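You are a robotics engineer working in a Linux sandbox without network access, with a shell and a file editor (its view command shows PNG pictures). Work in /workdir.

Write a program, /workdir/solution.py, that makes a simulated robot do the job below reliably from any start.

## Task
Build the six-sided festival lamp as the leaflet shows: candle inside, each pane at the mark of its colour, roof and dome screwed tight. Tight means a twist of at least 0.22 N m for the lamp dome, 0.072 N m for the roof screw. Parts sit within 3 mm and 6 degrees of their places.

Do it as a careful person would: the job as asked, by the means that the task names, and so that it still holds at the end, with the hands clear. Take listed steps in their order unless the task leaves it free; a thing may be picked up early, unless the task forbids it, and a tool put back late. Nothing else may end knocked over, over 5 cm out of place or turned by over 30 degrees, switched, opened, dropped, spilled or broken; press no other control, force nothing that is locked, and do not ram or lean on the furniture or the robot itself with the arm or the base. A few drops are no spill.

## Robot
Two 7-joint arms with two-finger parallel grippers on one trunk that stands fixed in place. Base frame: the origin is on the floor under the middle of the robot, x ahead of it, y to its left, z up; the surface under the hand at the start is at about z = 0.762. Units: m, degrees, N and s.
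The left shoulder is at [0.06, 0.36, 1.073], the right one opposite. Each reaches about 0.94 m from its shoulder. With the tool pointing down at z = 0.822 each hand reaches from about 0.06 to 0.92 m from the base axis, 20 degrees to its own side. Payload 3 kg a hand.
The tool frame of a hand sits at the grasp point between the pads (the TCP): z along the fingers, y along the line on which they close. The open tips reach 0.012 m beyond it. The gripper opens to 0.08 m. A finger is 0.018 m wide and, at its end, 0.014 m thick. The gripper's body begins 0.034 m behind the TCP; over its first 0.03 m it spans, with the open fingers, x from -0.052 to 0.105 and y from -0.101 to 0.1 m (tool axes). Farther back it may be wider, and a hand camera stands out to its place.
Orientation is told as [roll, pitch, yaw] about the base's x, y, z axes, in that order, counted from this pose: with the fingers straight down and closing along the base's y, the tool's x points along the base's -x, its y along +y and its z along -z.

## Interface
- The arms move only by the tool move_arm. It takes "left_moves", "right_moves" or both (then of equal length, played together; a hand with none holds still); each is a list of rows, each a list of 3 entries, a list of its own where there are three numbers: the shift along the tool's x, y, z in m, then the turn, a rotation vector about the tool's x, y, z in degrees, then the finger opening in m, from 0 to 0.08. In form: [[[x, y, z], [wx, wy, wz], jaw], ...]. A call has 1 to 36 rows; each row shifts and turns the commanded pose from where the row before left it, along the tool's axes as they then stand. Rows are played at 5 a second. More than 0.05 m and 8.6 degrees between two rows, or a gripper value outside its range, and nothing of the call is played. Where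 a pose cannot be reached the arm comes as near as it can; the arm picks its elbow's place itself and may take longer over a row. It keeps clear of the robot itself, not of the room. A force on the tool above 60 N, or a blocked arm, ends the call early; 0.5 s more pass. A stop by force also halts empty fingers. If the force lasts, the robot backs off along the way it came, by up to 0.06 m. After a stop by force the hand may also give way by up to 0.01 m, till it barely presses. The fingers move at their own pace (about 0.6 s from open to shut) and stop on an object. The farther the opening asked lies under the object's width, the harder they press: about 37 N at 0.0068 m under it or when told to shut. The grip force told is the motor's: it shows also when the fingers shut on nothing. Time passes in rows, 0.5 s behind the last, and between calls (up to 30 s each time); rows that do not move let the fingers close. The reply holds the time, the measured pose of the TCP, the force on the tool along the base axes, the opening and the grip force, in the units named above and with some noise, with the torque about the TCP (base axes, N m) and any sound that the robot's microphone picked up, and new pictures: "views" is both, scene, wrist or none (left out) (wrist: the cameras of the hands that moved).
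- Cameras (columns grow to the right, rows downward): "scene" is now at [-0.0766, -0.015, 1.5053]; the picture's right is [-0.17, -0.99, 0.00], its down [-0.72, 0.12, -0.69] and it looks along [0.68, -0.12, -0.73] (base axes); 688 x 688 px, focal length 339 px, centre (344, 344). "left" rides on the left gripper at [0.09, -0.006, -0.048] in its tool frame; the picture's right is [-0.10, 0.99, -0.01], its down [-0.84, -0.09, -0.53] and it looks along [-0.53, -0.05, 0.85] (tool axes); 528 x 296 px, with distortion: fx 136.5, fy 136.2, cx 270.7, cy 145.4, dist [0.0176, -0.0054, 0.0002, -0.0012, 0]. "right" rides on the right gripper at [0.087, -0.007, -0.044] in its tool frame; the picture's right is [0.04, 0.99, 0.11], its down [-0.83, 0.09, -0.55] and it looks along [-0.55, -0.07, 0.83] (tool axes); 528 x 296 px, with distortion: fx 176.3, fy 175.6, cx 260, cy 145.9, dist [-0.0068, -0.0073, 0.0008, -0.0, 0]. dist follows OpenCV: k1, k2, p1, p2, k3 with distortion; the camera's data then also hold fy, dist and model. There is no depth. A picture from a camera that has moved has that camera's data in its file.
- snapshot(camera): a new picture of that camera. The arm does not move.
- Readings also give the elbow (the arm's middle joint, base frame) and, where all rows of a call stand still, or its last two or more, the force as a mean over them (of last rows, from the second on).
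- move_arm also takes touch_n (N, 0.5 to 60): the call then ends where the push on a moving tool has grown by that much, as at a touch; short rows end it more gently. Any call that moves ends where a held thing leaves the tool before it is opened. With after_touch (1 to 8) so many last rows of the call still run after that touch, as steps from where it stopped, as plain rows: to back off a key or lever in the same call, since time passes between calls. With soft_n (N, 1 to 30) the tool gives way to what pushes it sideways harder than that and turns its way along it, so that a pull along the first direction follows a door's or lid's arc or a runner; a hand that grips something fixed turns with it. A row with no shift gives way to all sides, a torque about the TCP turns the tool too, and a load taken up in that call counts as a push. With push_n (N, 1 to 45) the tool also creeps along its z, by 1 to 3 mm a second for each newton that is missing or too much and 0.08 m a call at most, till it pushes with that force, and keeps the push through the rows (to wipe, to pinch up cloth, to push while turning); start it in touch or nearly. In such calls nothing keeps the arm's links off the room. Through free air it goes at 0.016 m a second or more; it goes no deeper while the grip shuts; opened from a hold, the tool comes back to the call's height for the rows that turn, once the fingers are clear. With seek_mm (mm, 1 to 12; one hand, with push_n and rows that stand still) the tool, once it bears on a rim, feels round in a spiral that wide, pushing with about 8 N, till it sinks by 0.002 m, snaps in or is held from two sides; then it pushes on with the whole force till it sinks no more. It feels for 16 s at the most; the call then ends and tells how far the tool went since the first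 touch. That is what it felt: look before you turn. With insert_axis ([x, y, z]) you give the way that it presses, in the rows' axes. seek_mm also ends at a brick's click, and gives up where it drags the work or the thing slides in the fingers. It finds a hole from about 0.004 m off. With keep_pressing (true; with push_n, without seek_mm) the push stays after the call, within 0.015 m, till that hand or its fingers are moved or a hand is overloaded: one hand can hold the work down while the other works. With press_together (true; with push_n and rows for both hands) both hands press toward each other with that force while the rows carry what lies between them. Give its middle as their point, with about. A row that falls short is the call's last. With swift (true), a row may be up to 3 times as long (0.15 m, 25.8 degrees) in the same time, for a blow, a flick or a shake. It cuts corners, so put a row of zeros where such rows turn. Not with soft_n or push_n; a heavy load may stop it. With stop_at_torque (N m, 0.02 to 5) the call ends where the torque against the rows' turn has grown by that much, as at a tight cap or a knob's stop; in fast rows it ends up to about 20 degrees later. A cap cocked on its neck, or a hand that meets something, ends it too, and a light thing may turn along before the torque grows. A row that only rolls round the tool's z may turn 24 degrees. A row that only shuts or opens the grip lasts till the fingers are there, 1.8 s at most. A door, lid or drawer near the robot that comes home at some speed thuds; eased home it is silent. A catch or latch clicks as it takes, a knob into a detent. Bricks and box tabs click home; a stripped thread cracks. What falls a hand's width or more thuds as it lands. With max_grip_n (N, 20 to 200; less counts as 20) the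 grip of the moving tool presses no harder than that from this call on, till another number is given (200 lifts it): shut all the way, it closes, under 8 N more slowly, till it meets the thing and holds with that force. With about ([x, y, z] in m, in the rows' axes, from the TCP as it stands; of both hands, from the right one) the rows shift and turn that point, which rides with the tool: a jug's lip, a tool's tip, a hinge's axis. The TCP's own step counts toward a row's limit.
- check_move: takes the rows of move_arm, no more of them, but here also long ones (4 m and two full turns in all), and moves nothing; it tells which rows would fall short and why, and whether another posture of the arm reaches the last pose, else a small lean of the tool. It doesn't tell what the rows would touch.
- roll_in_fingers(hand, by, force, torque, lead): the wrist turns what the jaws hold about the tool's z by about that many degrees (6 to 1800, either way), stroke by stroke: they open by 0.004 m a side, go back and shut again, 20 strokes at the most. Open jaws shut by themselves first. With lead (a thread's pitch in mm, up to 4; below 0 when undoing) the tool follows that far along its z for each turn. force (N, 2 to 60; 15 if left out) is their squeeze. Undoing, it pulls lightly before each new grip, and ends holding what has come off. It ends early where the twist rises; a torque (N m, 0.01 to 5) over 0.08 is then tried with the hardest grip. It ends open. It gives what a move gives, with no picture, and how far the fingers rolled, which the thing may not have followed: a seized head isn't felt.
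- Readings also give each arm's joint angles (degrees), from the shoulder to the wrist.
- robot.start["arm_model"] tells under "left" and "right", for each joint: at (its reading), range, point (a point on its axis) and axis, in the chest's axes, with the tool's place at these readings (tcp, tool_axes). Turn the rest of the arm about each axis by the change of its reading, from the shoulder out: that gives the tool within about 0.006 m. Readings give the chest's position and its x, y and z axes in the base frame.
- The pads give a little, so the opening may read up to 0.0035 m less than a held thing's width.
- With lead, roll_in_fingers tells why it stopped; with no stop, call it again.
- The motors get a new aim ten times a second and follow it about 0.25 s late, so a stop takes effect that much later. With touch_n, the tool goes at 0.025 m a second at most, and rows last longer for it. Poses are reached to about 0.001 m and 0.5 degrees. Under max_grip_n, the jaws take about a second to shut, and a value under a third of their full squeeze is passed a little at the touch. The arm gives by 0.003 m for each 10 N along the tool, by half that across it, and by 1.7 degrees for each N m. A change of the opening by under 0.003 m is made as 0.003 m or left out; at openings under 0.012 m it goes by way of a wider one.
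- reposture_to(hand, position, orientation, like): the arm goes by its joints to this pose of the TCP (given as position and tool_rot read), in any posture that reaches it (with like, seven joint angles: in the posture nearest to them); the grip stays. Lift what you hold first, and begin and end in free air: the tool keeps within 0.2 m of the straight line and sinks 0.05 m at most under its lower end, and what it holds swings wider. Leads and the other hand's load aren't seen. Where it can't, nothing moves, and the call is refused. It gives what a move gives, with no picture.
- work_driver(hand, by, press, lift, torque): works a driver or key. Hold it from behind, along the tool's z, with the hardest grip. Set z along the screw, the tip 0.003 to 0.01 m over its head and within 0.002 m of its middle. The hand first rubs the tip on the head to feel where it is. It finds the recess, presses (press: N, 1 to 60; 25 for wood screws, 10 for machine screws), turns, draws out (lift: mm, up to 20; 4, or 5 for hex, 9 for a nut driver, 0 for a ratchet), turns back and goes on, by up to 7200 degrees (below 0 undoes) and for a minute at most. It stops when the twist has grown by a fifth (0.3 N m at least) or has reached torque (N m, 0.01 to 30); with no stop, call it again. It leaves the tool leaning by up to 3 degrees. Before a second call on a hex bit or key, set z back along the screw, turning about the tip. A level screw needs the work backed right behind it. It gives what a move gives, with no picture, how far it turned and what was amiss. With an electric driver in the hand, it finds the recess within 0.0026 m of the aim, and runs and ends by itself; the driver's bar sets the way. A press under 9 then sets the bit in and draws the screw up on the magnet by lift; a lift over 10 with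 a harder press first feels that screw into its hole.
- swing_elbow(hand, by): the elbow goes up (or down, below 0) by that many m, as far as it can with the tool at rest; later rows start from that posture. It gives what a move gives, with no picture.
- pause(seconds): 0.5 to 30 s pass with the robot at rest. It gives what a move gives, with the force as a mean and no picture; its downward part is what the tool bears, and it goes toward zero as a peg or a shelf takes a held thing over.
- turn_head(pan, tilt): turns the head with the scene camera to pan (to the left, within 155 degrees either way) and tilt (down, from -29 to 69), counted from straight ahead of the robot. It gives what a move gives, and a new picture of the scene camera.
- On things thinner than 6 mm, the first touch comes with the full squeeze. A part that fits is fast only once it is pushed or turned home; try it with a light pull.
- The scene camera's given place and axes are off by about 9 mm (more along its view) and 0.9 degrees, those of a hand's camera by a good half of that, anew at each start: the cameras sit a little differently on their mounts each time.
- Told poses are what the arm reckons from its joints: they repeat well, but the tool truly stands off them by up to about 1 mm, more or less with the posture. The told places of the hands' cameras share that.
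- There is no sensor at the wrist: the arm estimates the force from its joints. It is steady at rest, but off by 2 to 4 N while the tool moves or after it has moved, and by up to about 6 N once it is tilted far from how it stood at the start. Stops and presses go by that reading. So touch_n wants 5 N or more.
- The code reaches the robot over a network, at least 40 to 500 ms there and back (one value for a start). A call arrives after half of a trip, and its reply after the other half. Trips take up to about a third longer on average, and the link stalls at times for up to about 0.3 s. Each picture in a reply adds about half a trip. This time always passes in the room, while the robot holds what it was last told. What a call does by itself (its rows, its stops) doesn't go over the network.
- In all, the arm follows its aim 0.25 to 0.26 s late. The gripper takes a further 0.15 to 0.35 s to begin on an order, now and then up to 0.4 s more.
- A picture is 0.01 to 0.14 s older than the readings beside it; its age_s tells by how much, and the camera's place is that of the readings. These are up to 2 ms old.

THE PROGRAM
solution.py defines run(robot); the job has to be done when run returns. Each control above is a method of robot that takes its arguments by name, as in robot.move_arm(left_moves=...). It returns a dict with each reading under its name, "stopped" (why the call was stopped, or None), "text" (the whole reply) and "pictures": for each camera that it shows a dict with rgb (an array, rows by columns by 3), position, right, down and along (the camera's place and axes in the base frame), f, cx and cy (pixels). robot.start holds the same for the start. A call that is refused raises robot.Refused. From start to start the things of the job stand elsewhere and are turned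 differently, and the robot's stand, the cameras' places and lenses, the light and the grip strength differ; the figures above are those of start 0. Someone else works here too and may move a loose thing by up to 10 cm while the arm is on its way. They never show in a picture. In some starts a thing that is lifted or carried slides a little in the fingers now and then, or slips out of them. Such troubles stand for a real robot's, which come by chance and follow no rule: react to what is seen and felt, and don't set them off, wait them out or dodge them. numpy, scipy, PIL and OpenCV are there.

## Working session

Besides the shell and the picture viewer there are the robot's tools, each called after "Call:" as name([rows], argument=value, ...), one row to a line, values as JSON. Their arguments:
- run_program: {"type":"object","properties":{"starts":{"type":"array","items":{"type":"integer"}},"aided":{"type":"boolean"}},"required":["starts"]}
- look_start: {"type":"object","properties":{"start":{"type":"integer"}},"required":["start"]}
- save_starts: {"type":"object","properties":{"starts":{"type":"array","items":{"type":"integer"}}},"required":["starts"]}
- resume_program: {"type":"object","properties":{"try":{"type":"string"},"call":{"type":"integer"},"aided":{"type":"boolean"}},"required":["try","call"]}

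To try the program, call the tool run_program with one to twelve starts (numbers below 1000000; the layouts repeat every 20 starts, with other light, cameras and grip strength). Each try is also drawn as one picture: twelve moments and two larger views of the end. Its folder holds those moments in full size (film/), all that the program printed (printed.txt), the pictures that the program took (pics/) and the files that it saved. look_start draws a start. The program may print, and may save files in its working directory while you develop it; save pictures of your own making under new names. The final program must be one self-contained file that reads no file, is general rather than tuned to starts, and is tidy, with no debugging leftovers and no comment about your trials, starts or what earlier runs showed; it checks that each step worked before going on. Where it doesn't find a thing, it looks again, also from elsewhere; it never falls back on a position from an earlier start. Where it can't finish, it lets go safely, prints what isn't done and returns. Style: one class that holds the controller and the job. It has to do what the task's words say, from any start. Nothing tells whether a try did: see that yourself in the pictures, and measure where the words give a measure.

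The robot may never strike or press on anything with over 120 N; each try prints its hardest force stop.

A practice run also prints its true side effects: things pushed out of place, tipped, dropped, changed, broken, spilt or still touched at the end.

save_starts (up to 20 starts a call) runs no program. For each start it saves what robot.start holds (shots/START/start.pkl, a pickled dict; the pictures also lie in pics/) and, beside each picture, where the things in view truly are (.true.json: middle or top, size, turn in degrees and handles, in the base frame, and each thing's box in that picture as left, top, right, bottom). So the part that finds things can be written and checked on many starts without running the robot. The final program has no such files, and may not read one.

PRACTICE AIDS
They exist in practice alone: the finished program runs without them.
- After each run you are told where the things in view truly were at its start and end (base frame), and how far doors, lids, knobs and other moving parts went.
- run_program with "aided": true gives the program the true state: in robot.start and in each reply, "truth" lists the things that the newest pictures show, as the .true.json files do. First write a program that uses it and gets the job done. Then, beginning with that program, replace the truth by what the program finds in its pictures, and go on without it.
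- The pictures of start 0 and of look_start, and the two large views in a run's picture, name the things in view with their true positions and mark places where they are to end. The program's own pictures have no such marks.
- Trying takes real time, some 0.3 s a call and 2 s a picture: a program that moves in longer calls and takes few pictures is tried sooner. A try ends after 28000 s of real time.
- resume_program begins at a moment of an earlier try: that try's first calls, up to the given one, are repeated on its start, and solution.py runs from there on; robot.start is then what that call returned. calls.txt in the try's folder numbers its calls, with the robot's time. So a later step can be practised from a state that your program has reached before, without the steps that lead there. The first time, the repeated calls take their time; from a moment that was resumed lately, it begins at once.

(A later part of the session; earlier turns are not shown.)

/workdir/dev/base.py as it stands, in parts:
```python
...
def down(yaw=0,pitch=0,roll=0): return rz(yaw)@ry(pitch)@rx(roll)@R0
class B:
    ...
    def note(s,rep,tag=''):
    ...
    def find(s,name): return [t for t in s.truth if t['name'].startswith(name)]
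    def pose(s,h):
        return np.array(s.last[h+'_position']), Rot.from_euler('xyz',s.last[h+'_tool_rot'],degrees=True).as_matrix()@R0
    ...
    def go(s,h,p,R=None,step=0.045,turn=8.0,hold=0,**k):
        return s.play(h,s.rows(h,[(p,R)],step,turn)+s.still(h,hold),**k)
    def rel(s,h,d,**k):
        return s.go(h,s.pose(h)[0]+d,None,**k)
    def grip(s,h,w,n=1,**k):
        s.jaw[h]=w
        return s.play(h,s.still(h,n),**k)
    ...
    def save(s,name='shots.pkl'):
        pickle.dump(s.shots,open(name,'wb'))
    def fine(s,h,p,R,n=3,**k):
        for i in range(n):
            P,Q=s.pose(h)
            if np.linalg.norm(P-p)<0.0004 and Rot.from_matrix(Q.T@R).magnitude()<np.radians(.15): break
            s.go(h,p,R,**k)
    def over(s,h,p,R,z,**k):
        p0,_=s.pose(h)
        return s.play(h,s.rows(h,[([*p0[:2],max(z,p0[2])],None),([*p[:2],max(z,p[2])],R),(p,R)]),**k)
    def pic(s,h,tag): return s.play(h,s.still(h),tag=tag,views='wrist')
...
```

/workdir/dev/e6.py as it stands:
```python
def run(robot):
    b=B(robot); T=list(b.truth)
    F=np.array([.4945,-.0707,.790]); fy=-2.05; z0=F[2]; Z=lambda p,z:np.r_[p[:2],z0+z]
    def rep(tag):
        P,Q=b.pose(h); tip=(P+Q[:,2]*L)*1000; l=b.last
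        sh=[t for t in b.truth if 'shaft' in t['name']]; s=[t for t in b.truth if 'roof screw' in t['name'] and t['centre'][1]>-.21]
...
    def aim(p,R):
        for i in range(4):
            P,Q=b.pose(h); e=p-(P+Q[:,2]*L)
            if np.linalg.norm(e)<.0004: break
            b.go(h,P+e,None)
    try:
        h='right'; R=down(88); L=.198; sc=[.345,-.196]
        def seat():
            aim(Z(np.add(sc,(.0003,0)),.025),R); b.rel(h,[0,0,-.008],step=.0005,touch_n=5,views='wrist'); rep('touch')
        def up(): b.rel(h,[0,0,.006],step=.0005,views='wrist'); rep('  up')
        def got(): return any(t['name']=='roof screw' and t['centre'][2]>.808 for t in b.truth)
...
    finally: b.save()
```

```bash
cd /workdir
python3 - <<'E'
s=open('dev/e6.py').read()
a=s.index("        for i in range(3): b.rel"); e=s.index("    finally")
s=s[:a]+'''        for k in (dict(by=90,press=4,lift=15),dict(by=90,press=8.5,lift=10),dict(by=90,press=7,lift=20)):
            b.rel(h,[0,0,.006]); b.go(h,Z(sc,.028+L),R)
            aim(Z(np.add(sc,(.0003,0)),.027),R); b.note(robot.work_driver(hand=h,**k)); rep(f'wd {k}'); b.pic(h,'wd'); rep('wd')
            if got(): break
'''+s[e:]
open('dev/e6.py','w').write(s.replace('[:16]','[:40]'))
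E
cat dev/base.py dev/e6.py > solution.py
```

```text
(no output)
```

Call:
resume_program(try="013_start14", call=184, aided=true)

```text
start 14: the program ran to its end; ended at 605 s after 19 calls; force stops 0; side effects: mosaic tools power is still touched; picture: runs/015_start14/film.png
truly, at the start (base frame, m): red mosaic pane middle [0.57, 0.097, 0.842], turned 170.0 degrees; blue mosaic pane middle [0.574, 0.216, 0.842], turned 17.0 degrees; yellow mosaic pane middle [0.494, 0.098, 0.842], turned -1.0 degrees; red mosaic pane middle [0.39, 0.103, 0.842], turned 15.0 degrees; blue mosaic pane middle [0.484, 0.219, 0.842], turned 167.0 degrees; yellow mosaic pane middle [0.404, 0.225, 0.842], turned 168.0 degrees; battery candle middle [0.402, -0.202, 0.838], turned 104.0 degrees; lamp roof middle [0.375, -0.369, 0.808], turned 145.0 degrees; roof screw middle [0.345, -0.196, 0.805], turned 113.0 degrees; roof screw middle [0.344, -0.226, 0.805], turned 66.0 degrees; lamp dome middle [0.532, -0.292, 0.825], turned 41.0 degrees; electric cross screwdriver middle [0.547, -0.409, 0.949], turned -92.0 degrees; way bar (green end pushed in: it drives in; red: o middle [0.542, -0.408, 0.898], slid to 0.005 (shut -0.005, open 0.005); electric cross screwdriver shaft middle [0.548, -0.408, 0.845], turned to -0.0 degrees (shut 0.0, open 360.0); tool block middle [0.548, -0.408, 0.825], turned -92.0 degrees; lamp frame middle [0.494, -0.071, 0.851], turned -92.0 degrees
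truly, at the end (base frame, m): blue mosaic pane middle [0.525, -0.022, 0.858], turned -32.0 degrees; yellow mosaic pane middle [0.467, -0.02, 0.858], turned 28.0 degrees; red mosaic pane middle [0.438, -0.069, 0.858], turned -92.0 degrees; blue mosaic pane middle [0.465, -0.119, 0.858], turned 148.0 degrees; lamp roof middle [0.495, -0.071, 0.924], turned 88.0 degrees; roof screw middle [0.346, -0.197, 0.805], turned 7.0 degrees; lamp dome middle [0.532, -0.292, 0.825], turned 41.0 degrees; electric cross screwdriver middle [0.344, -0.196, 1.003], turned -158.0 degrees; way bar (green end pushed in: it drives in; red: o middle [0.342, -0.193, 0.952], slid to 0.005 (shut -0.005, open 0.005); electric cross screwdriver shaft middle [0.344, -0.198, 0.899], turned to -2625.2 degrees (shut 0.0, open 360.0); lamp frame middle [0.495, -0.071, 0.851], turned -92.0 degrees; lamp board middle [0.474, -0.07, 0.794], turned -92.0 degrees; tool block middle [0.547, -0.409, 0.825], turned -92.0 degrees
truly, parts that move: way bar (green end pushed in: it drives in; red: o slides from -5 (shut) to 5 (open) mm: 5 at the start, 5 to 5 on the way, 5 at the end; electric cross screwdriver shaft turns from 0 (shut) to 360 (open) degrees: -0 at the start, -2625.2 to -0 on the way, -2625.2 at the end
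wd {'by': 90, 'press': 4, 'lift': 15} 397.5 [ 345.2 -197.4  810.9] 22.4 Fz -4.1 [([0.345, -0.198, 0.81], -821.7)] [([0.345, -0.197, 0.806], 11.0, 9)] the bit has found no recess
wd 398.3 [ 345.2 -197.4  810.9] 22.4 Fz -4.2 [([0.345, -0.198, 0.81], -821.7)] [([0.345, -0.197, 0.806], 11.0, 9)] 
wd {'by': 90, 'press': 8.5, 'lift': 10} 511.7 [ 345.  -197.3  840.5] 87.8 Fz -4.8 [([0.345, -0.198, 0.84], -1479.7)] [([0.345, -0.197, 0.805], 141.0, 0)] nothing hangs on the bit
wd 512.5 [ 345.  -197.3  840.5] 87.8 Fz -4.6 [([0.345, -0.198, 0.84], -1479.7)] [([0.345, -0.197, 0.805], 141.0, 0)] 
wd {'by': 90, 'press': 7, 'lift': 20} 604.1 [ 344.3 -198.9  850.7] 21.7 Fz -4.0 [([0.344, -0.199, 0.85], -2625.2)] [([0.346, -0.197, 0.805], 7.0, 0)] nothing hangs on the bit
wd 604.9 [ 344.3 -198.9  850.7] 21.7 Fz -3.9 [([0.344, -0.199, 0.85], -2625.2)] [([0.346, -0.197, 0.805], 7.0, 0)]
```

```bash
cd /workdir && python3 - <<'E'
s=open('dev/e6.py').read()
a=s.index("        for k in (dict"); e=s.index("    finally")
s=s[:a]+'''        c=np.array([.3452,-.1949])
        def step(z,**k):
            P,Q=b.pose(h); e=Z(c,z)-(P+Q[:,2]*L); b.go(h,P+e*[.7,.7,1],None,step=.001,views='wrist',**k); rep(f'  z{z}')
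        for z in (.019,.019,.0195,.020,.021,.022,.024,.027): step(z)
        if not got():
            step(.024); step(.022); step(.020); step(.018); step(.017,hold=10); step(.018,hold=10); b.rel(h,[0,0,.0035])
            for z in (.019,.019,.020,.021,.022,.024,.027): step(z)
'''+s[e:]
open('dev/e6.py','w').write(s)
E
cat dev/base.py dev/e6.py > solution.py
```

```text
(no output)
```

Call:
resume_program(try="013_start14", call=184, aided=true)

```text
start 14: the program ran to its end; ended at 328 s after 22 calls; force stops 0; side effects: mosaic tools power is still touched; picture: runs/016_start14/film.png
truly, at the start (base frame, m): red mosaic pane middle [0.57, 0.097, 0.842], turned 170.0 degrees; blue mosaic pane middle [0.574, 0.216, 0.842], turned 17.0 degrees; yellow mosaic pane middle [0.494, 0.098, 0.842], turned -1.0 degrees; red mosaic pane middle [0.39, 0.103, 0.842], turned 15.0 degrees; blue mosaic pane middle [0.484, 0.219, 0.842], turned 167.0 degrees; yellow mosaic pane middle [0.404, 0.225, 0.842], turned 168.0 degrees; battery candle middle [0.402, -0.202, 0.838], turned 104.0 degrees; lamp roof middle [0.375, -0.369, 0.808], turned 145.0 degrees; roof screw middle [0.345, -0.196, 0.805], turned 113.0 degrees; roof screw middle [0.344, -0.226, 0.805], turned 66.0 degrees; lamp dome middle [0.532, -0.292, 0.825], turned 41.0 degrees; electric cross screwdriver middle [0.547, -0.409, 0.949], turned -92.0 degrees; way bar (green end pushed in: it drives in; red: o middle [0.542, -0.408, 0.898], slid to 0.005 (shut -0.005, open 0.005); electric cross screwdriver shaft middle [0.548, -0.408, 0.845], turned to -0.0 degrees (shut 0.0, open 360.0); tool block middle [0.548, -0.408, 0.825], turned -92.0 degrees; lamp frame middle [0.494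, -0.071, 0.851], turned -92.0 degrees
truly, at the end (base frame, m): blue mosaic pane middle [0.525, -0.022, 0.858], turned -32.0 degrees; yellow mosaic pane middle [0.467, -0.02, 0.858], turned 28.0 degrees; red mosaic pane middle [0.438, -0.069, 0.858], turned -92.0 degrees; blue mosaic pane middle [0.465, -0.119, 0.858], turned 148.0 degrees; yellow mosaic pane middle [0.522, -0.121, 0.858], turned -152.0 degrees; lamp roof middle [0.495, -0.071, 0.924], turned 88.0 degrees; roof screw middle [0.345, -0.196, 0.805], turned 33.0 degrees; roof screw middle [0.344, -0.226, 0.805], turned 66.0 degrees; lamp dome middle [0.532, -0.291, 0.825], turned 41.0 degrees; electric cross screwdriver middle [0.345, -0.196, 0.969], turned -92.0 degrees; way bar (green end pushed in: it drives in; red: o middle [0.34, -0.195, 0.919], slid to 0.005 (shut -0.005, open 0.005); electric cross screwdriver shaft middle [0.345, -0.195, 0.865], turned to -1227.4 degrees (shut 0.0, open 360.0); lamp frame middle [0.495, -0.071, 0.851], turned -92.0 degrees; lamp board middle [0.474, -0.07, 0.794], turned -92.0 degrees; tool block middle [0.547, -0.408, 0.825], turned -92.0 degrees
truly, parts that move: way bar (green end pushed in: it drives in; red: o slides from -5 (shut) to 5 (open) mm: 5 at the start, 5 to 5 on the way, 5 at the end; electric cross screwdriver shaft turns from 0 (shut) to 360 (open) degrees: -0 at the start, -1227.4 to -0 on the way, -1227.4 at the end
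 -530.0)] [([0.345, -0.196, 0.805], 8.0, 0)] 
  z0.019 302.0 [ 345.3 -195.1  809. ] 87.9 Fz -4.3 [([0.345, -0.196, 0.809], -530.0)] [([0.345, -0.196, 0.805], 8.0, 0)] 
  z0.0195 302.9 [ 345.9 -194.5  809.2] 87.9 Fz -4.1 [([0.346, -0.195, 0.809], -530.0)] [([0.346, -0.195, 0.805], 8.0, 0)] 
  z0.02 303.7 [ 344.6 -194.9  809.9] 87.9 Fz -4.0 [([0.344, -0.196, 0.81], -530.0)] [([0.345, -0.196, 0.805], 8.0, 0)] 
  z0.021 304.8 [ 344.4 -195.   811.1] 87.9 Fz -3.5 [([0.345, -0.196, 0.811], -530.0)] [([0.345, -0.196, 0.805], 8.0, 0)] 
  z0.022 305.8 [ 345.9 -194.5  811.8] 87.9 Fz -4.8 [([0.346, -0.195, 0.812], -530.0)] [([0.345, -0.196, 0.805], 8.0, 0)] 
  z0.024 307.0 [ 345.6 -194.6  814.5] 87.9 Fz -3.4 [([0.346, -0.195, 0.814], -530.0)] [([0.345, -0.196, 0.805], 8.0, 0)] 
  z0.027 308.3 [ 345.5 -195.4  816.7] 87.9 Fz -5.0 [([0.345, -0.196, 0.816], -530.0)] [([0.345, -0.196, 0.805], 8.0, 0)] 
  z0.024 309.5 [ 344.6 -194.8  814.2] 87.9 Fz -3.7 [([0.344, -0.195, 0.814], -530.0)] [([0.345, -0.196, 0.805], 8.0, 0)] 
  z0.022 310.8 [ 344.9 -194.7  812.4] 87.9 Fz -3.3 [([0.345, -0.195, 0.812], -530.0)] [([0.345, -0.196, 0.805], 8.0, 0)] 
  z0.02 312.0 [ 344.8 -194.6  809.4] 87.9 Fz -4.0 [([0.345, -0.195, 0.809], -530.0)] [([0.345, -0.196, 0.805], 8.0, 0)] 
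  z0.018 313.1 [ 346.  -194.7  809.1] 87.9 Fz -1.7 [([0.346, -0.196, 0.809], -530.0)] [([0.346, -0.196, 0.805], 8.0, 0)] 
  z0.017 316.3 [ 345.8 -194.5  809.1] 88.0 Fz 5.2 [([0.346, -0.195, 0.809], -745.9)] [([0.346, -0.195, 0.805], 159.0, 0)] 
  z0.018 319.4 [ 346.3 -194.5  809.1] 88.1 Fz 4.6 [([0.346, -0.195, 0.809], -1147.5)] [([0.346, -0.195, 0.805], 119.0, 0)] 
  z0.019 321.0 [ 345.5 -195.1  809. ] 88.0 Fz -1.1 [([0.345, -0.196, 0.809], -1227.4)] [([0.345, -0.196, 0.805], 35.0, 0)] 
  z0.019 321.8 [ 345.5 -195.1  809. ] 88.0 Fz -1.3 [([0.345, -0.196, 0.809], -1227.4)] [([0.345, -0.196, 0.805], 35.0, 0)] 
  z0.02 322.9 [ 345.5 -195.2  809. ] 88.0 Fz -4.2 [([0.345, -0.196, 0.809], -1227.4)] [([0.345, -0.196, 0.805], 35.0, 0)] 
  z0.021 324.1 [ 344.4 -195.2  811.8] 88.0 Fz -3.3 [([0.344, -0.196, 0.812], -1227.4)] [([0.345, -0.196, 0.805], 33.0, 0)] 
  z0.022 325.0 [ 344.5 -195.2  811.7] 88.0 Fz -3.5 [([0.344, -0.196, 0.811], -1227.4)] [([0.345, -0.196, 0.805], 33.0, 0)] 
  z0.024 326.3 [ 345.7 -194.5  814.5] 88.0 Fz -4.5 [([0.346, -0.195, 0.814], -1227.4)] [([0.345, -0.196, 0.805], 33.0, 0)] 
  z0.027 327.5 [ 345.9 -194.1  816.5] 88.0 Fz -4.7 [([0.346, -0.195, 0.816], -1227.4)] [([0.345, -0.196, 0.805], 33.0, 0)]
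```

```bash
cd /workdir
cat > dev/e7.py <<'E'
def run(robot):
    b=B(robot); T=list(b.truth); h='right'
    g=lambda n:[t for t in T if t['name']==n][0]
    F=np.array(g('lamp frame')['centre']); z0=g('lamp frame')['foot_top_z'][0]; Z=lambda p,z:np.r_[p[:2],z0+z]; fy=g('lamp frame')['yaw']+90
    def rep(tag):
        P,Q=b.pose(h); tip=(P+Q[:,2]*L)*1000; l=b.last
        sh=[t for t in b.truth if 'shaft' in t['name']]; s=[t for t in b.truth if 'roof screw' in t['name']]
        print(tag,l['t'],tip.round(1),l[h+'_tool_rot'][2],'Fz',l[h+'_contact_force'][2],[(t['pivot'],t['now']) for t in sh],[(t['centre'],t['yaw'],t['tilt']) for t in s],(l['stopped'] or '')[:40])
    try:
        L=.198; R=down(fy); b.jaw[h]=.07
        b.go('left',[0.45,0.4,z0+0.3])
        b.over(h,Z(F+[-.14,-.14,0],.15),R,z0+.28,views='wrist'); S=[t['centre'] for t in b.find('roof screw')]
        D=np.array(g('electric cross screwdriver')['centre'])
        b.over(h,Z(D,.26),R,z0+.27); b.fine(h,Z(D,.25),R); b.go(h,Z(D,.204),R,step=.01); b.grip(h,0.0)
        b.go(h,Z(D,.30),R,step=.01)
        for sc in S:
            b.over(h,Z(sc,.05+L),R,z0+.34); b.fine(h,Z(sc,.028+L),R); b.pic(h,'over_screw'); rep('over')
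            b.note(robot.work_driver(hand=h,by=360,press=5,lift=14)); rep('wd'); b.pic(h,'wd'); rep('wd')
            if any(t['centre'][2]>z0+.02 for t in b.find('roof screw')): break
    finally: b.save()
E
cat dev/base.py dev/e7.py > solution.py
```

```text
(no output)
```

Call:
run_program(starts=[14,0], aided=true)

```text
start 14: the program ran to its end; ended at 180 s after 23 calls; force stops 0; side effects: mosaic tools power is still touched; picture: runs/017_start14/film.png
truly, at the start (base frame, m): red mosaic pane middle [0.57, 0.097, 0.842], turned 170.0 degrees; blue mosaic pane middle [0.574, 0.216, 0.842], turned 17.0 degrees; yellow mosaic pane middle [0.494, 0.098, 0.842], turned -1.0 degrees; red mosaic pane middle [0.39, 0.103, 0.842], turned 15.0 degrees; blue mosaic pane middle [0.484, 0.219, 0.842], turned 167.0 degrees; yellow mosaic pane middle [0.404, 0.225, 0.842], turned 168.0 degrees; battery candle middle [0.402, -0.202, 0.838], turned 104.0 degrees; lamp roof middle [0.375, -0.369, 0.808], turned 145.0 degrees; roof screw middle [0.345, -0.196, 0.805], turned 113.0 degrees; roof screw middle [0.344, -0.226, 0.805], turned 66.0 degrees; lamp dome middle [0.532, -0.292, 0.825], turned 41.0 degrees; electric cross screwdriver middle [0.547, -0.409, 0.949], turned -92.0 degrees; way bar (green end pushed in: it drives in; red: o middle [0.542, -0.408, 0.898], slid to 0.005 (shut -0.005, open 0.005); electric cross screwdriver shaft middle [0.548, -0.408, 0.845], turned to -0.0 degrees (shut 0.0, open 360.0); tool block middle [0.548, -0.408, 0.825], turned -92.0 degrees; lamp frame middle [0.494, -0.071, 0.851], turned -92.0 degrees
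truly, at the end (base frame, m): red mosaic pane middle [0.57, 0.096, 0.842], turned 170.0 degrees; blue mosaic pane middle [0.574, 0.216, 0.842], turned 17.0 degrees; yellow mosaic pane middle [0.494, 0.098, 0.842], turned -1.0 degrees; red mosaic pane middle [0.39, 0.103, 0.842], turned 15.0 degrees; blue mosaic pane middle [0.484, 0.219, 0.842], turned 167.0 degrees; yellow mosaic pane middle [0.404, 0.225, 0.842], turned 168.0 degrees; battery candle middle [0.402, -0.202, 0.838], turned 104.0 degrees; lamp roof middle [0.375, -0.369, 0.808], turned 145.0 degrees; lamp dome middle [0.532, -0.292, 0.825], turned 41.0 degrees; electric cross screwdriver middle [0.338, -0.222, 0.994], turned -158.0 degrees; way bar (green end pushed in: it drives in; red: o middle [0.336, -0.22, 0.944], slid to 0.005 (shut -0.005, open 0.005); electric cross screwdriver shaft middle [0.338, -0.228, 0.89], turned to -1296.7 degrees (shut 0.0, open 360.0); lamp frame middle [0.494, -0.071, 0.851], turned -92.0 degrees; lamp board middle [0.474, -0.07, 0.794], turned -92.0 degrees; tool block middle [0.548, -0.409, 0.825], turned -92.0 degrees
truly, parts that move: way bar (green end pushed in: it drives in; red: o slides from -5 (shut) to 5 (open) mm: 5 at the start, 5 to 5 on the way, 5 at the end; electric cross screwdriver shaft turns from 0 (shut) to 360 (open) degrees: -0 at the start, -1296.7 to -0 on the way, -1296.7 at the end
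over 22.7 [ 345.4 -196.4  818.2] -2.0 Fz -3.5 [([0.347, -0.196, 0.818], 0.0)] [] 
wd 100.0 [ 344.1 -195.7  844.1] -67.8 Fz -4.8 [([0.345, -0.197, 0.844], -375.6)] [] nothing hangs on the bit
wd 100.8 [ 344.1 -195.7  844.1] -67.8 Fz -4.7 [([0.345, -0.197, 0.844], -375.6)] [] 
over 107.6 [ 343.8 -226.3  817.6] -2.3 Fz -3.7 [([0.345, -0.226, 0.817], -375.6)] [] 
wd 179.0 [ 337.3 -229.   841.7] -68.2 Fz -4.6 [([0.338, -0.23, 0.841], -1296.7)] [] nothing hangs on the bit
wd 179.8 [ 337.3 -229.   841.7] -68.2 Fz -4.7 [([0.338, -0.23, 0.841], -1296.7)] []

start 0: the program ran to its end; ended at 235 s after 23 calls; force stops 0; side effects: mosaic tools power is still touched; picture: runs/017_start0/film.png
truly, at the start (base frame, m): blue mosaic pane middle [0.657, 0.068, 0.824], turned -79.0 degrees; red mosaic pane middle [0.497, 0.047, 0.824], turned 12.0 degrees; yellow mosaic pane middle [0.678, 0.166, 0.824], turned 11.0 degrees; blue mosaic pane middle [0.587, 0.046, 0.824], turned 175.0 degrees; red mosaic pane middle [0.588, 0.166, 0.824], turned 153.0 degrees; yellow mosaic pane middle [0.498, 0.167, 0.824], turned -146.0 degrees; battery candle middle [0.552, -0.291, 0.82], turned -55.0 degrees; lamp roof middle [0.513, -0.414, 0.791], turned 21.0 degrees; roof screw middle [0.461, -0.253, 0.788], turned -170.0 degrees; roof screw middle [0.461, -0.283, 0.788], turned -139.0 degrees; lamp dome middle [0.714, -0.333, 0.807], turned -159.0 degrees; electric cross screwdriver middle [0.669, -0.459, 0.931], turned -90.0 degrees; way bar (green end pushed in: it drives in; red: o middle [0.664, -0.459, 0.881], slid to 0.005 (shut -0.005, open 0.005); lamp frame middle [0.606, -0.124, 0.833], turned -90.0 degrees; lamp board middle [0.586, -0.124, 0.776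], turned -90.0 degrees; electric cross screwdriver shaft middle [0.67, -0.459, 0.827], turned to 0.0 degrees (shut 0.0, open 360.0)
truly, at the end (base frame, m): blue mosaic pane middle [0.657, 0.068, 0.824], turned -79.0 degrees; red mosaic pane middle [0.497, 0.047, 0.824], turned 12.0 degrees; yellow mosaic pane middle [0.678, 0.166, 0.824], turned 11.0 degrees; blue mosaic pane middle [0.587, 0.046, 0.824], turned 175.0 degrees; red mosaic pane middle [0.588, 0.166, 0.824], turned 153.0 degrees; yellow mosaic pane middle [0.498, 0.167, 0.824], turned -146.0 degrees; battery candle middle [0.552, -0.291, 0.82], turned -55.0 degrees; lamp roof middle [0.513, -0.414, 0.791], turned 21.0 degrees; roof screw middle [0.461, -0.254, 0.788], turned -146.0 degrees; roof screw middle [0.461, -0.284, 0.788], turned -8.0 degrees; lamp dome middle [0.714, -0.333, 0.807], turned -159.0 degrees; electric cross screwdriver middle [0.46, -0.284, 0.947], turned -156.0 degrees; way bar (green end pushed in: it drives in; red: o middle [0.458, -0.28, 0.897], slid to 0.005 (shut -0.005, open 0.005); electric cross screwdriver shaft middle [0.46, -0.285, 0.843], turned to -846.6 degrees (shut 0.0, open 360.0); lamp frame middle [0.607, -0.124, 0.833], turned -90.0 degrees; lamp board middle [0.587, -0.124, 0.776], turned -90.0 degrees
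truly, parts that move: way bar (green end pushed in: it drives in; red: o slides from -5 (shut) to 5 (open) mm: 5 at the start, 5 to 5 on the way, 5 at the end; electric cross screwdriver shaft turns from 0 (shut) to 360 (open) degrees: 0 at the start, -846.6 to 0 on the way, -846.6 at the end
over 22.6 [ 460.6 -253.3  800.6] 0.0 Fz -1.6 [([0.462, -0.253, 0.801], 0.0)] [([0.461, -0.253, 0.788], -170.0, 0), ([0.461, -0.283, 0.788], -139.0, 0)] 
wd 131.8 [ 460.5 -252.6  826.9] -65.9 Fz -4.5 [([0.461, -0.254, 0.827], -623.5)] [([0.461, -0.254, 0.788], -146.0, 0), ([0.461, -0.283, 0.788], -139.0, 0)] nothing hangs on the bit
wd 132.7 [ 460.5 -252.6  826.9] -65.9 Fz -4.4 [([0.461, -0.254, 0.827], -623.5)] [([0.461, -0.254, 0.788], -146.0, 0), ([0.461, -0.283, 0.788], -139.0, 0)] 
over 139.9 [ 461.7 -283.   800.4] 0.1 Fz -3.6 [([0.462, -0.283, 0.801], -623.5)] [([0.461, -0.254, 0.788], -146.0, 0), ([0.461, -0.283, 0.788], -139.0, 0)] 
wd 234.0 [ 460.5 -284.8  794.2] -65.7 Fz -3.2 [([0.461, -0.286, 0.794], -846.6)] [([0.461, -0.254, 0.788], -146.0, 0), ([0.461, -0.284, 0.788], -8.0, 0)] the bit has found no recess
wd 234.9 [ 460.5 -284.8  794.2] -65.7 Fz -3.2 [([0.461, -0.286, 0.794], -846.6)] [([0.461, -0.254, 0.788], -146.0, 0), ([0.461, -0.284, 0.788], -8.0, 0)]
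```

```bash
cd /workdir && ls dev runs && cat dev/base.py
```

```text
dev:
base.py
e1.py
e2.py
e3.py
e4.py
e5.py
e6.py
e7.py
m1.py
m2.py
mont.py
vis0.py

runs:
002_start2
003_start4
004_start14
005_start14
006_start14
007_start14
008_start14
009_start14
010_start14
011_start14
012_start14
013_start14
014_start14
015_start14
016_start14
017_start0
017_start14
import numpy as np, pickle, time, cv2
from scipy.spatial.transform import Rotation as Rot
np.set_printoptions(precision=4,suppress=True,linewidth=200)
R0=np.diag([-1.,1.,-1.])
def rz(a): return Rot.from_euler('z',a,degrees=True).as_matrix()
def ry(a): return Rot.from_euler('y',a,degrees=True).as_matrix()
def rx(a): return Rot.from_euler('x',a,degrees=True).as_matrix()
def down(yaw=0,pitch=0,roll=0): return rz(yaw)@ry(pitch)@rx(roll)@R0
class B:
    def __init__(s,robot):
        s.r=robot; s.last=robot.start; s.jaw={h:min(0.08,max(0,robot.start[h+'_grip_width'])) for h in('left','right')}
        for h in s.jaw:
            if robot.start[h+'_finger_force']>5: s.jaw[h]=0.0
        s.shots=[]; s.T={}; s.mount={}
        s.note(robot.start,'start')
    def note(s,rep,tag=''):
        s.last=rep
        for c,p in (rep.get('pictures') or {}).items():
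            d=dict(p); d['cam']=c; d['tag']=tag; d['t']=rep.get('t'); d['truth']=rep.get('truth')
            if c!='scene':
                d['P'],d['R']=s.pose(c); d['jaw']=rep[c+'_grip_width']; d['q']=rep[c+'_joint angles']
                s.mount[c]=(d['R'].T@(p['position']-d['P']), d['R'].T@np.array([p['right'],p['down'],p['along']]).T)
            s.shots.append(d)
        if rep.get('truth'): s.truth=rep['truth']
        return rep
    def find(s,name): return [t for t in s.truth if t['name'].startswith(name)]
    def pose(s,h):
        return np.array(s.last[h+'_position']), Rot.from_euler('xyz',s.last[h+'_tool_rot'],degrees=True).as_matrix()@R0
    def rows(s,h,way,step=0.045,turn=8.0):
        p,R=s.pose(h); rows=[]
        for q,Q in way:
            q=np.array(q,float); Q=R if Q is None else Q
            w=Rot.from_matrix(R.T@Q).as_rotvec(degrees=True)
            n=int(max(1,np.ceil(np.linalg.norm(q-p)/step),np.ceil(np.linalg.norm(w)/turn)))
            for i in range(n):
                rows.append([(R.T@(q-p)/n).tolist(),(w/n).tolist(),s.jaw[h]])
                R=R@Rot.from_rotvec(w/n,degrees=True).as_matrix()
            p=q
        return rows
    def play(s,h,rows,tag='',**k):
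        v=k.pop('views',None)
        for i in range(0,len(rows),36):
            kk=dict(k)
            if v and i+36>=len(rows): kk['views']=v
            rep=s.note(s.r.move_arm(**{h+'_moves':rows[i:i+36]},**kk),tag)
            if rep['stopped']: break
        return rep
    def still(s,h,n=1): return [[[0,0,0],[0,0,0],s.jaw[h]]]*n
    def go(s,h,p,R=None,step=0.045,turn=8.0,hold=0,**k):
        return s.play(h,s.rows(h,[(p,R)],step,turn)+s.still(h,hold),**k)
    def rel(s,h,d,**k):
        return s.go(h,s.pose(h)[0]+d,None,**k)
    def grip(s,h,w,n=1,**k):
        s.jaw[h]=w
        return s.play(h,s.still(h,n),**k)
    def say(s,h,tag=''):
        l=s.last
        snd=[x for x in l['text'].split('\n') if not x.startswith(('t:','left_','right_','chest','head','pictures','right joints','left joints'))]
        print(f"{tag} t={l['t']} p={l[h+'_position']} r={l[h+'_tool_rot']} F={l[h+'_contact_force']} M={l[h+'_ft_torque']} w={l[h+'_grip_width']} g={l[h+'_finger_force']}".replace(', ',' '),' | '.join(snd).replace("the force on the tool changed by as much as was asked; the commanded pose now lies on the row's line, as far along as the tool got",'TOUCH'))
    def look(s,h,target,dist,yaw=0,pitch=0,roll=0,tag='',via=None):
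        R=down(yaw,pitch,roll); t,M=s.mount[h]
        p=np.array(target)-dist*(R@M[:,2])-R@t
        way=[(p,R)]
        if via:
            p0,_=s.pose(h); way=[([*p0[:2],max(via,p0[2])],None),([*p[:2],max(via,p[2])],R)]+way
        s.play(h,s.rows(h,way)+s.still(h,1),tag=tag,views='wrist'); s.say(h,tag+f' want {p}')
    def save(s,name='shots.pkl'):
        pickle.dump(s.shots,open(name,'wb'))
    def fine(s,h,p,R,n=3,**k):
        for i in range(n):
            P,Q=s.pose(h)
            if np.linalg.norm(P-p)<0.0004 and Rot.from_matrix(Q.T@R).magnitude()<np.radians(.15): break
            s.go(h,p,R,**k)
    def over(s,h,p,R,z,**k):
        p0,_=s.pose(h)
        return s.play(h,s.rows(h,[([*p0[:2],max(z,p0[2])],None),([*p[:2],max(z,p[2])],R),(p,R)]),**k)
    def pic(s,h,tag): return s.play(h,s.still(h),tag=tag,views='wrist')
    def tell(s,name):
        print('     truth',' '.join(f"{t['name'][:22]}{t['centre']} y{t.get('yaw',t.get('now'))} t{t.get('tilt')} {t.get('foot_top_z')};".replace(', ',' ') for t in s.truth if any(n in t['name'] for n in name.split(','))))
```

```bash
cd /workdir && cat dev/e7.py && cat dev/e4.py && cat runs/017_start14/printed.txt | tail -40
```

```text
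def run(robot):
    b=B(robot); T=list(b.truth); h='right'
    g=lambda n:[t for t in T if t['name']==n][0]
    F=np.array(g('lamp frame')['centre']); z0=g('lamp frame')['foot_top_z'][0]; Z=lambda p,z:np.r_[p[:2],z0+z]; fy=g('lamp frame')['yaw']+90
    def rep(tag):
        P,Q=b.pose(h); tip=(P+Q[:,2]*L)*1000; l=b.last
        sh=[t for t in b.truth if 'shaft' in t['name']]; s=[t for t in b.truth if 'roof screw' in t['name']]
        print(tag,l['t'],tip.round(1),l[h+'_tool_rot'][2],'Fz',l[h+'_contact_force'][2],[(t['pivot'],t['now']) for t in sh],[(t['centre'],t['yaw'],t['tilt']) for t in s],(l['stopped'] or '')[:40])
    try:
        L=.198; R=down(fy); b.jaw[h]=.07
        b.go('left',[0.45,0.4,z0+0.3])
        b.over(h,Z(F+[-.14,-.14,0],.15),R,z0+.28,views='wrist'); S=[t['centre'] for t in b.find('roof screw')]
        D=np.array(g('electric cross screwdriver')['centre'])
        b.over(h,Z(D,.26),R,z0+.27); b.fine(h,Z(D,.25),R); b.go(h,Z(D,.204),R,step=.01); b.grip(h,0.0)
        b.go(h,Z(D,.30),R,step=.01)
        for sc in S:
            b.over(h,Z(sc,.05+L),R,z0+.34); b.fine(h,Z(sc,.028+L),R); b.pic(h,'over_screw'); rep('over')
            b.note(robot.work_driver(hand=h,by=360,press=5,lift=14)); rep('wd'); b.pic(h,'wd'); rep('wd')
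            if any(t['centre'][2]>z0+.02 for t in b.find('roof screw')): break
    finally: b.save()
def run(robot):
    b=B(robot); T=list(b.truth)
    F=np.array([.4945,-.0707,.790]); fy=-2.05; z0=F[2]; Z=lambda p,z:np.r_[p[:2],z0+z]
    def insert(h,side,yaw,toward):
        s=F+rz(side+fy)@[.05716,0,0]; R=down(yaw+fy); e=rz(side+fy)@[0,toward,0]
        ax=np.cross([0,0,1],e)
        def pose(off,depth,th):
            Q=Rot.from_rotvec(ax*th,degrees=True).as_matrix()
            corner=Z(s,.122-depth)+e*(.0255+off)
            return corner+Q@(-e*.0255+[0,0,.094]),Q@R
        def corner(tag):
            P,Q=b.pose(h); c=P+Q@R.T@(e*.0255-[0,0,.094])-Z(s,.122); b.say(h,f'{tag} off={1000*(c@e)-25.5:.1f} n={1000*(c@ax):.1f} d={-1000*c[2]:.1f}'); return c@e-.0255
        b.go(h,*pose(-.0025,-.005,7)); b.fine(h,*pose(-.0025,-.005,7)); corner('tilted')
        b.go(h,*pose(-.0025,.003,7),step=.003,touch_n=6); corner('corner in')
        b.go(h,*pose(.0015,.003,7),step=.001,touch_n=6); corner('leaning')
        P,Q=b.pose(h); b.go(h,P-[0,0,.0055],step=.001,touch_n=8); off=corner('both in')
        b.play(h,b.rows(h,[pose(off,.0085,t) for t in (5,3,1,0)]),touch_n=8,views='wrist'); corner('righted'); b.tell('yellow,frame')
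        b.play(h,b.rows(h,[pose(off+.0005,.02,0)],step=.002),touch_n=8); off=corner('past ledge')-.0003
        b.go(h,*pose(off,.098,0),step=.005,touch_n=8); b.say(h,'down')
        b.go(h,*pose(off,.11,0),step=.002,touch_n=8); b.say(h,'home')
        assert b.pose(h)[0][2]<z0+.113
        b.grip(h,0.022); b.go(h,Z(s,.17),views='wrist',tag='pane_in'); b.tell('yellow,frame')
    try:
        h='left'
        b.grip(h,0.0,max_grip_n=200); insert(h,120,30,1)
        R=down(-12); c=np.array([.404,.225])
        b.over(h,Z(c,.135),R,z0+.16); b.fine(h,Z(c,.125),R); b.go(h,Z(c,.094),R,step=.01); b.grip(h,0.0)
        b.over(h,Z(F+rz(300)@[.057,0,0],.235),down(30),z0+.235)
        insert(h,300,30,1)
        b.over(h,[0.45,0.4,z0+0.3],down(0),z0+.25)
        h='right'; b.jaw[h]=.04
        c=np.array([.3747,-.3694]); ry_=145.3; R=down(ry_-90)
        b.over(h,Z(c,.08),R,z0+.27,views='wrist',tag='roof'); b.say(h,'over roof'); b.fine(h,Z(c,.06),R); b.go(h,Z(c,.0245),R,step=.005,touch_n=8); b.say(h,'at roof')
        b.grip(h,0.0,max_grip_n=200,views='wrist',tag='roof_held'); b.say(h,'gripped'); b.tell('lamp roof')
        b.go(h,Z(c,.17),step=.02,views='wrist',tag='roof_held'); b.say(h,'lifted'); b.tell('lamp roof')
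        R=down(fy)
        b.go(h,Z(F,.17),R,step=.03); b.fine(h,Z(F,.155),R); b.pic(h,'roof_held'); b.say(h,'over frame'); b.tell('lamp roof,frame')
        b.go(h,Z(F,.13),R,step=.0015,touch_n=8,views='wrist'); b.say(h,'roof down'); b.tell('lamp roof,frame')
        b.grip(h,.04); b.go(h,Z(F,.22),views='wrist',tag='roof_on');  b.tell('lamp roof,frame')
        b.go(h,Z(F,.2),down(90),views='wrist',tag='roof_on')
        b.go(h,Z(F,.17),down(90),views='wrist',tag='roof_on')
    finally: b.save()
over 22.7 [ 345.4 -196.4  818.2] -2.0 Fz -3.5 [([0.347, -0.196, 0.818], 0.0)] [] 
wd 100.0 [ 344.1 -195.7  844.1] -67.8 Fz -4.8 [([0.345, -0.197, 0.844], -375.6)] [] nothing hangs on the bit
wd 100.8 [ 344.1 -195.7  844.1] -67.8 Fz -4.7 [([0.345, -0.197, 0.844], -375.6)] [] 
over 107.6 [ 343.8 -226.3  817.6] -2.3 Fz -3.7 [([0.345, -0.226, 0.817], -375.6)] [] 
wd 179.0 [ 337.3 -229.   841.7] -68.2 Fz -4.6 [([0.338, -0.23, 0.841], -1296.7)] [] nothing hangs on the bit
wd 179.8 [ 337.3 -229.   841.7] -68.2 Fz -4.7 [([0.338, -0.23, 0.841], -1296.7)] [] 
```

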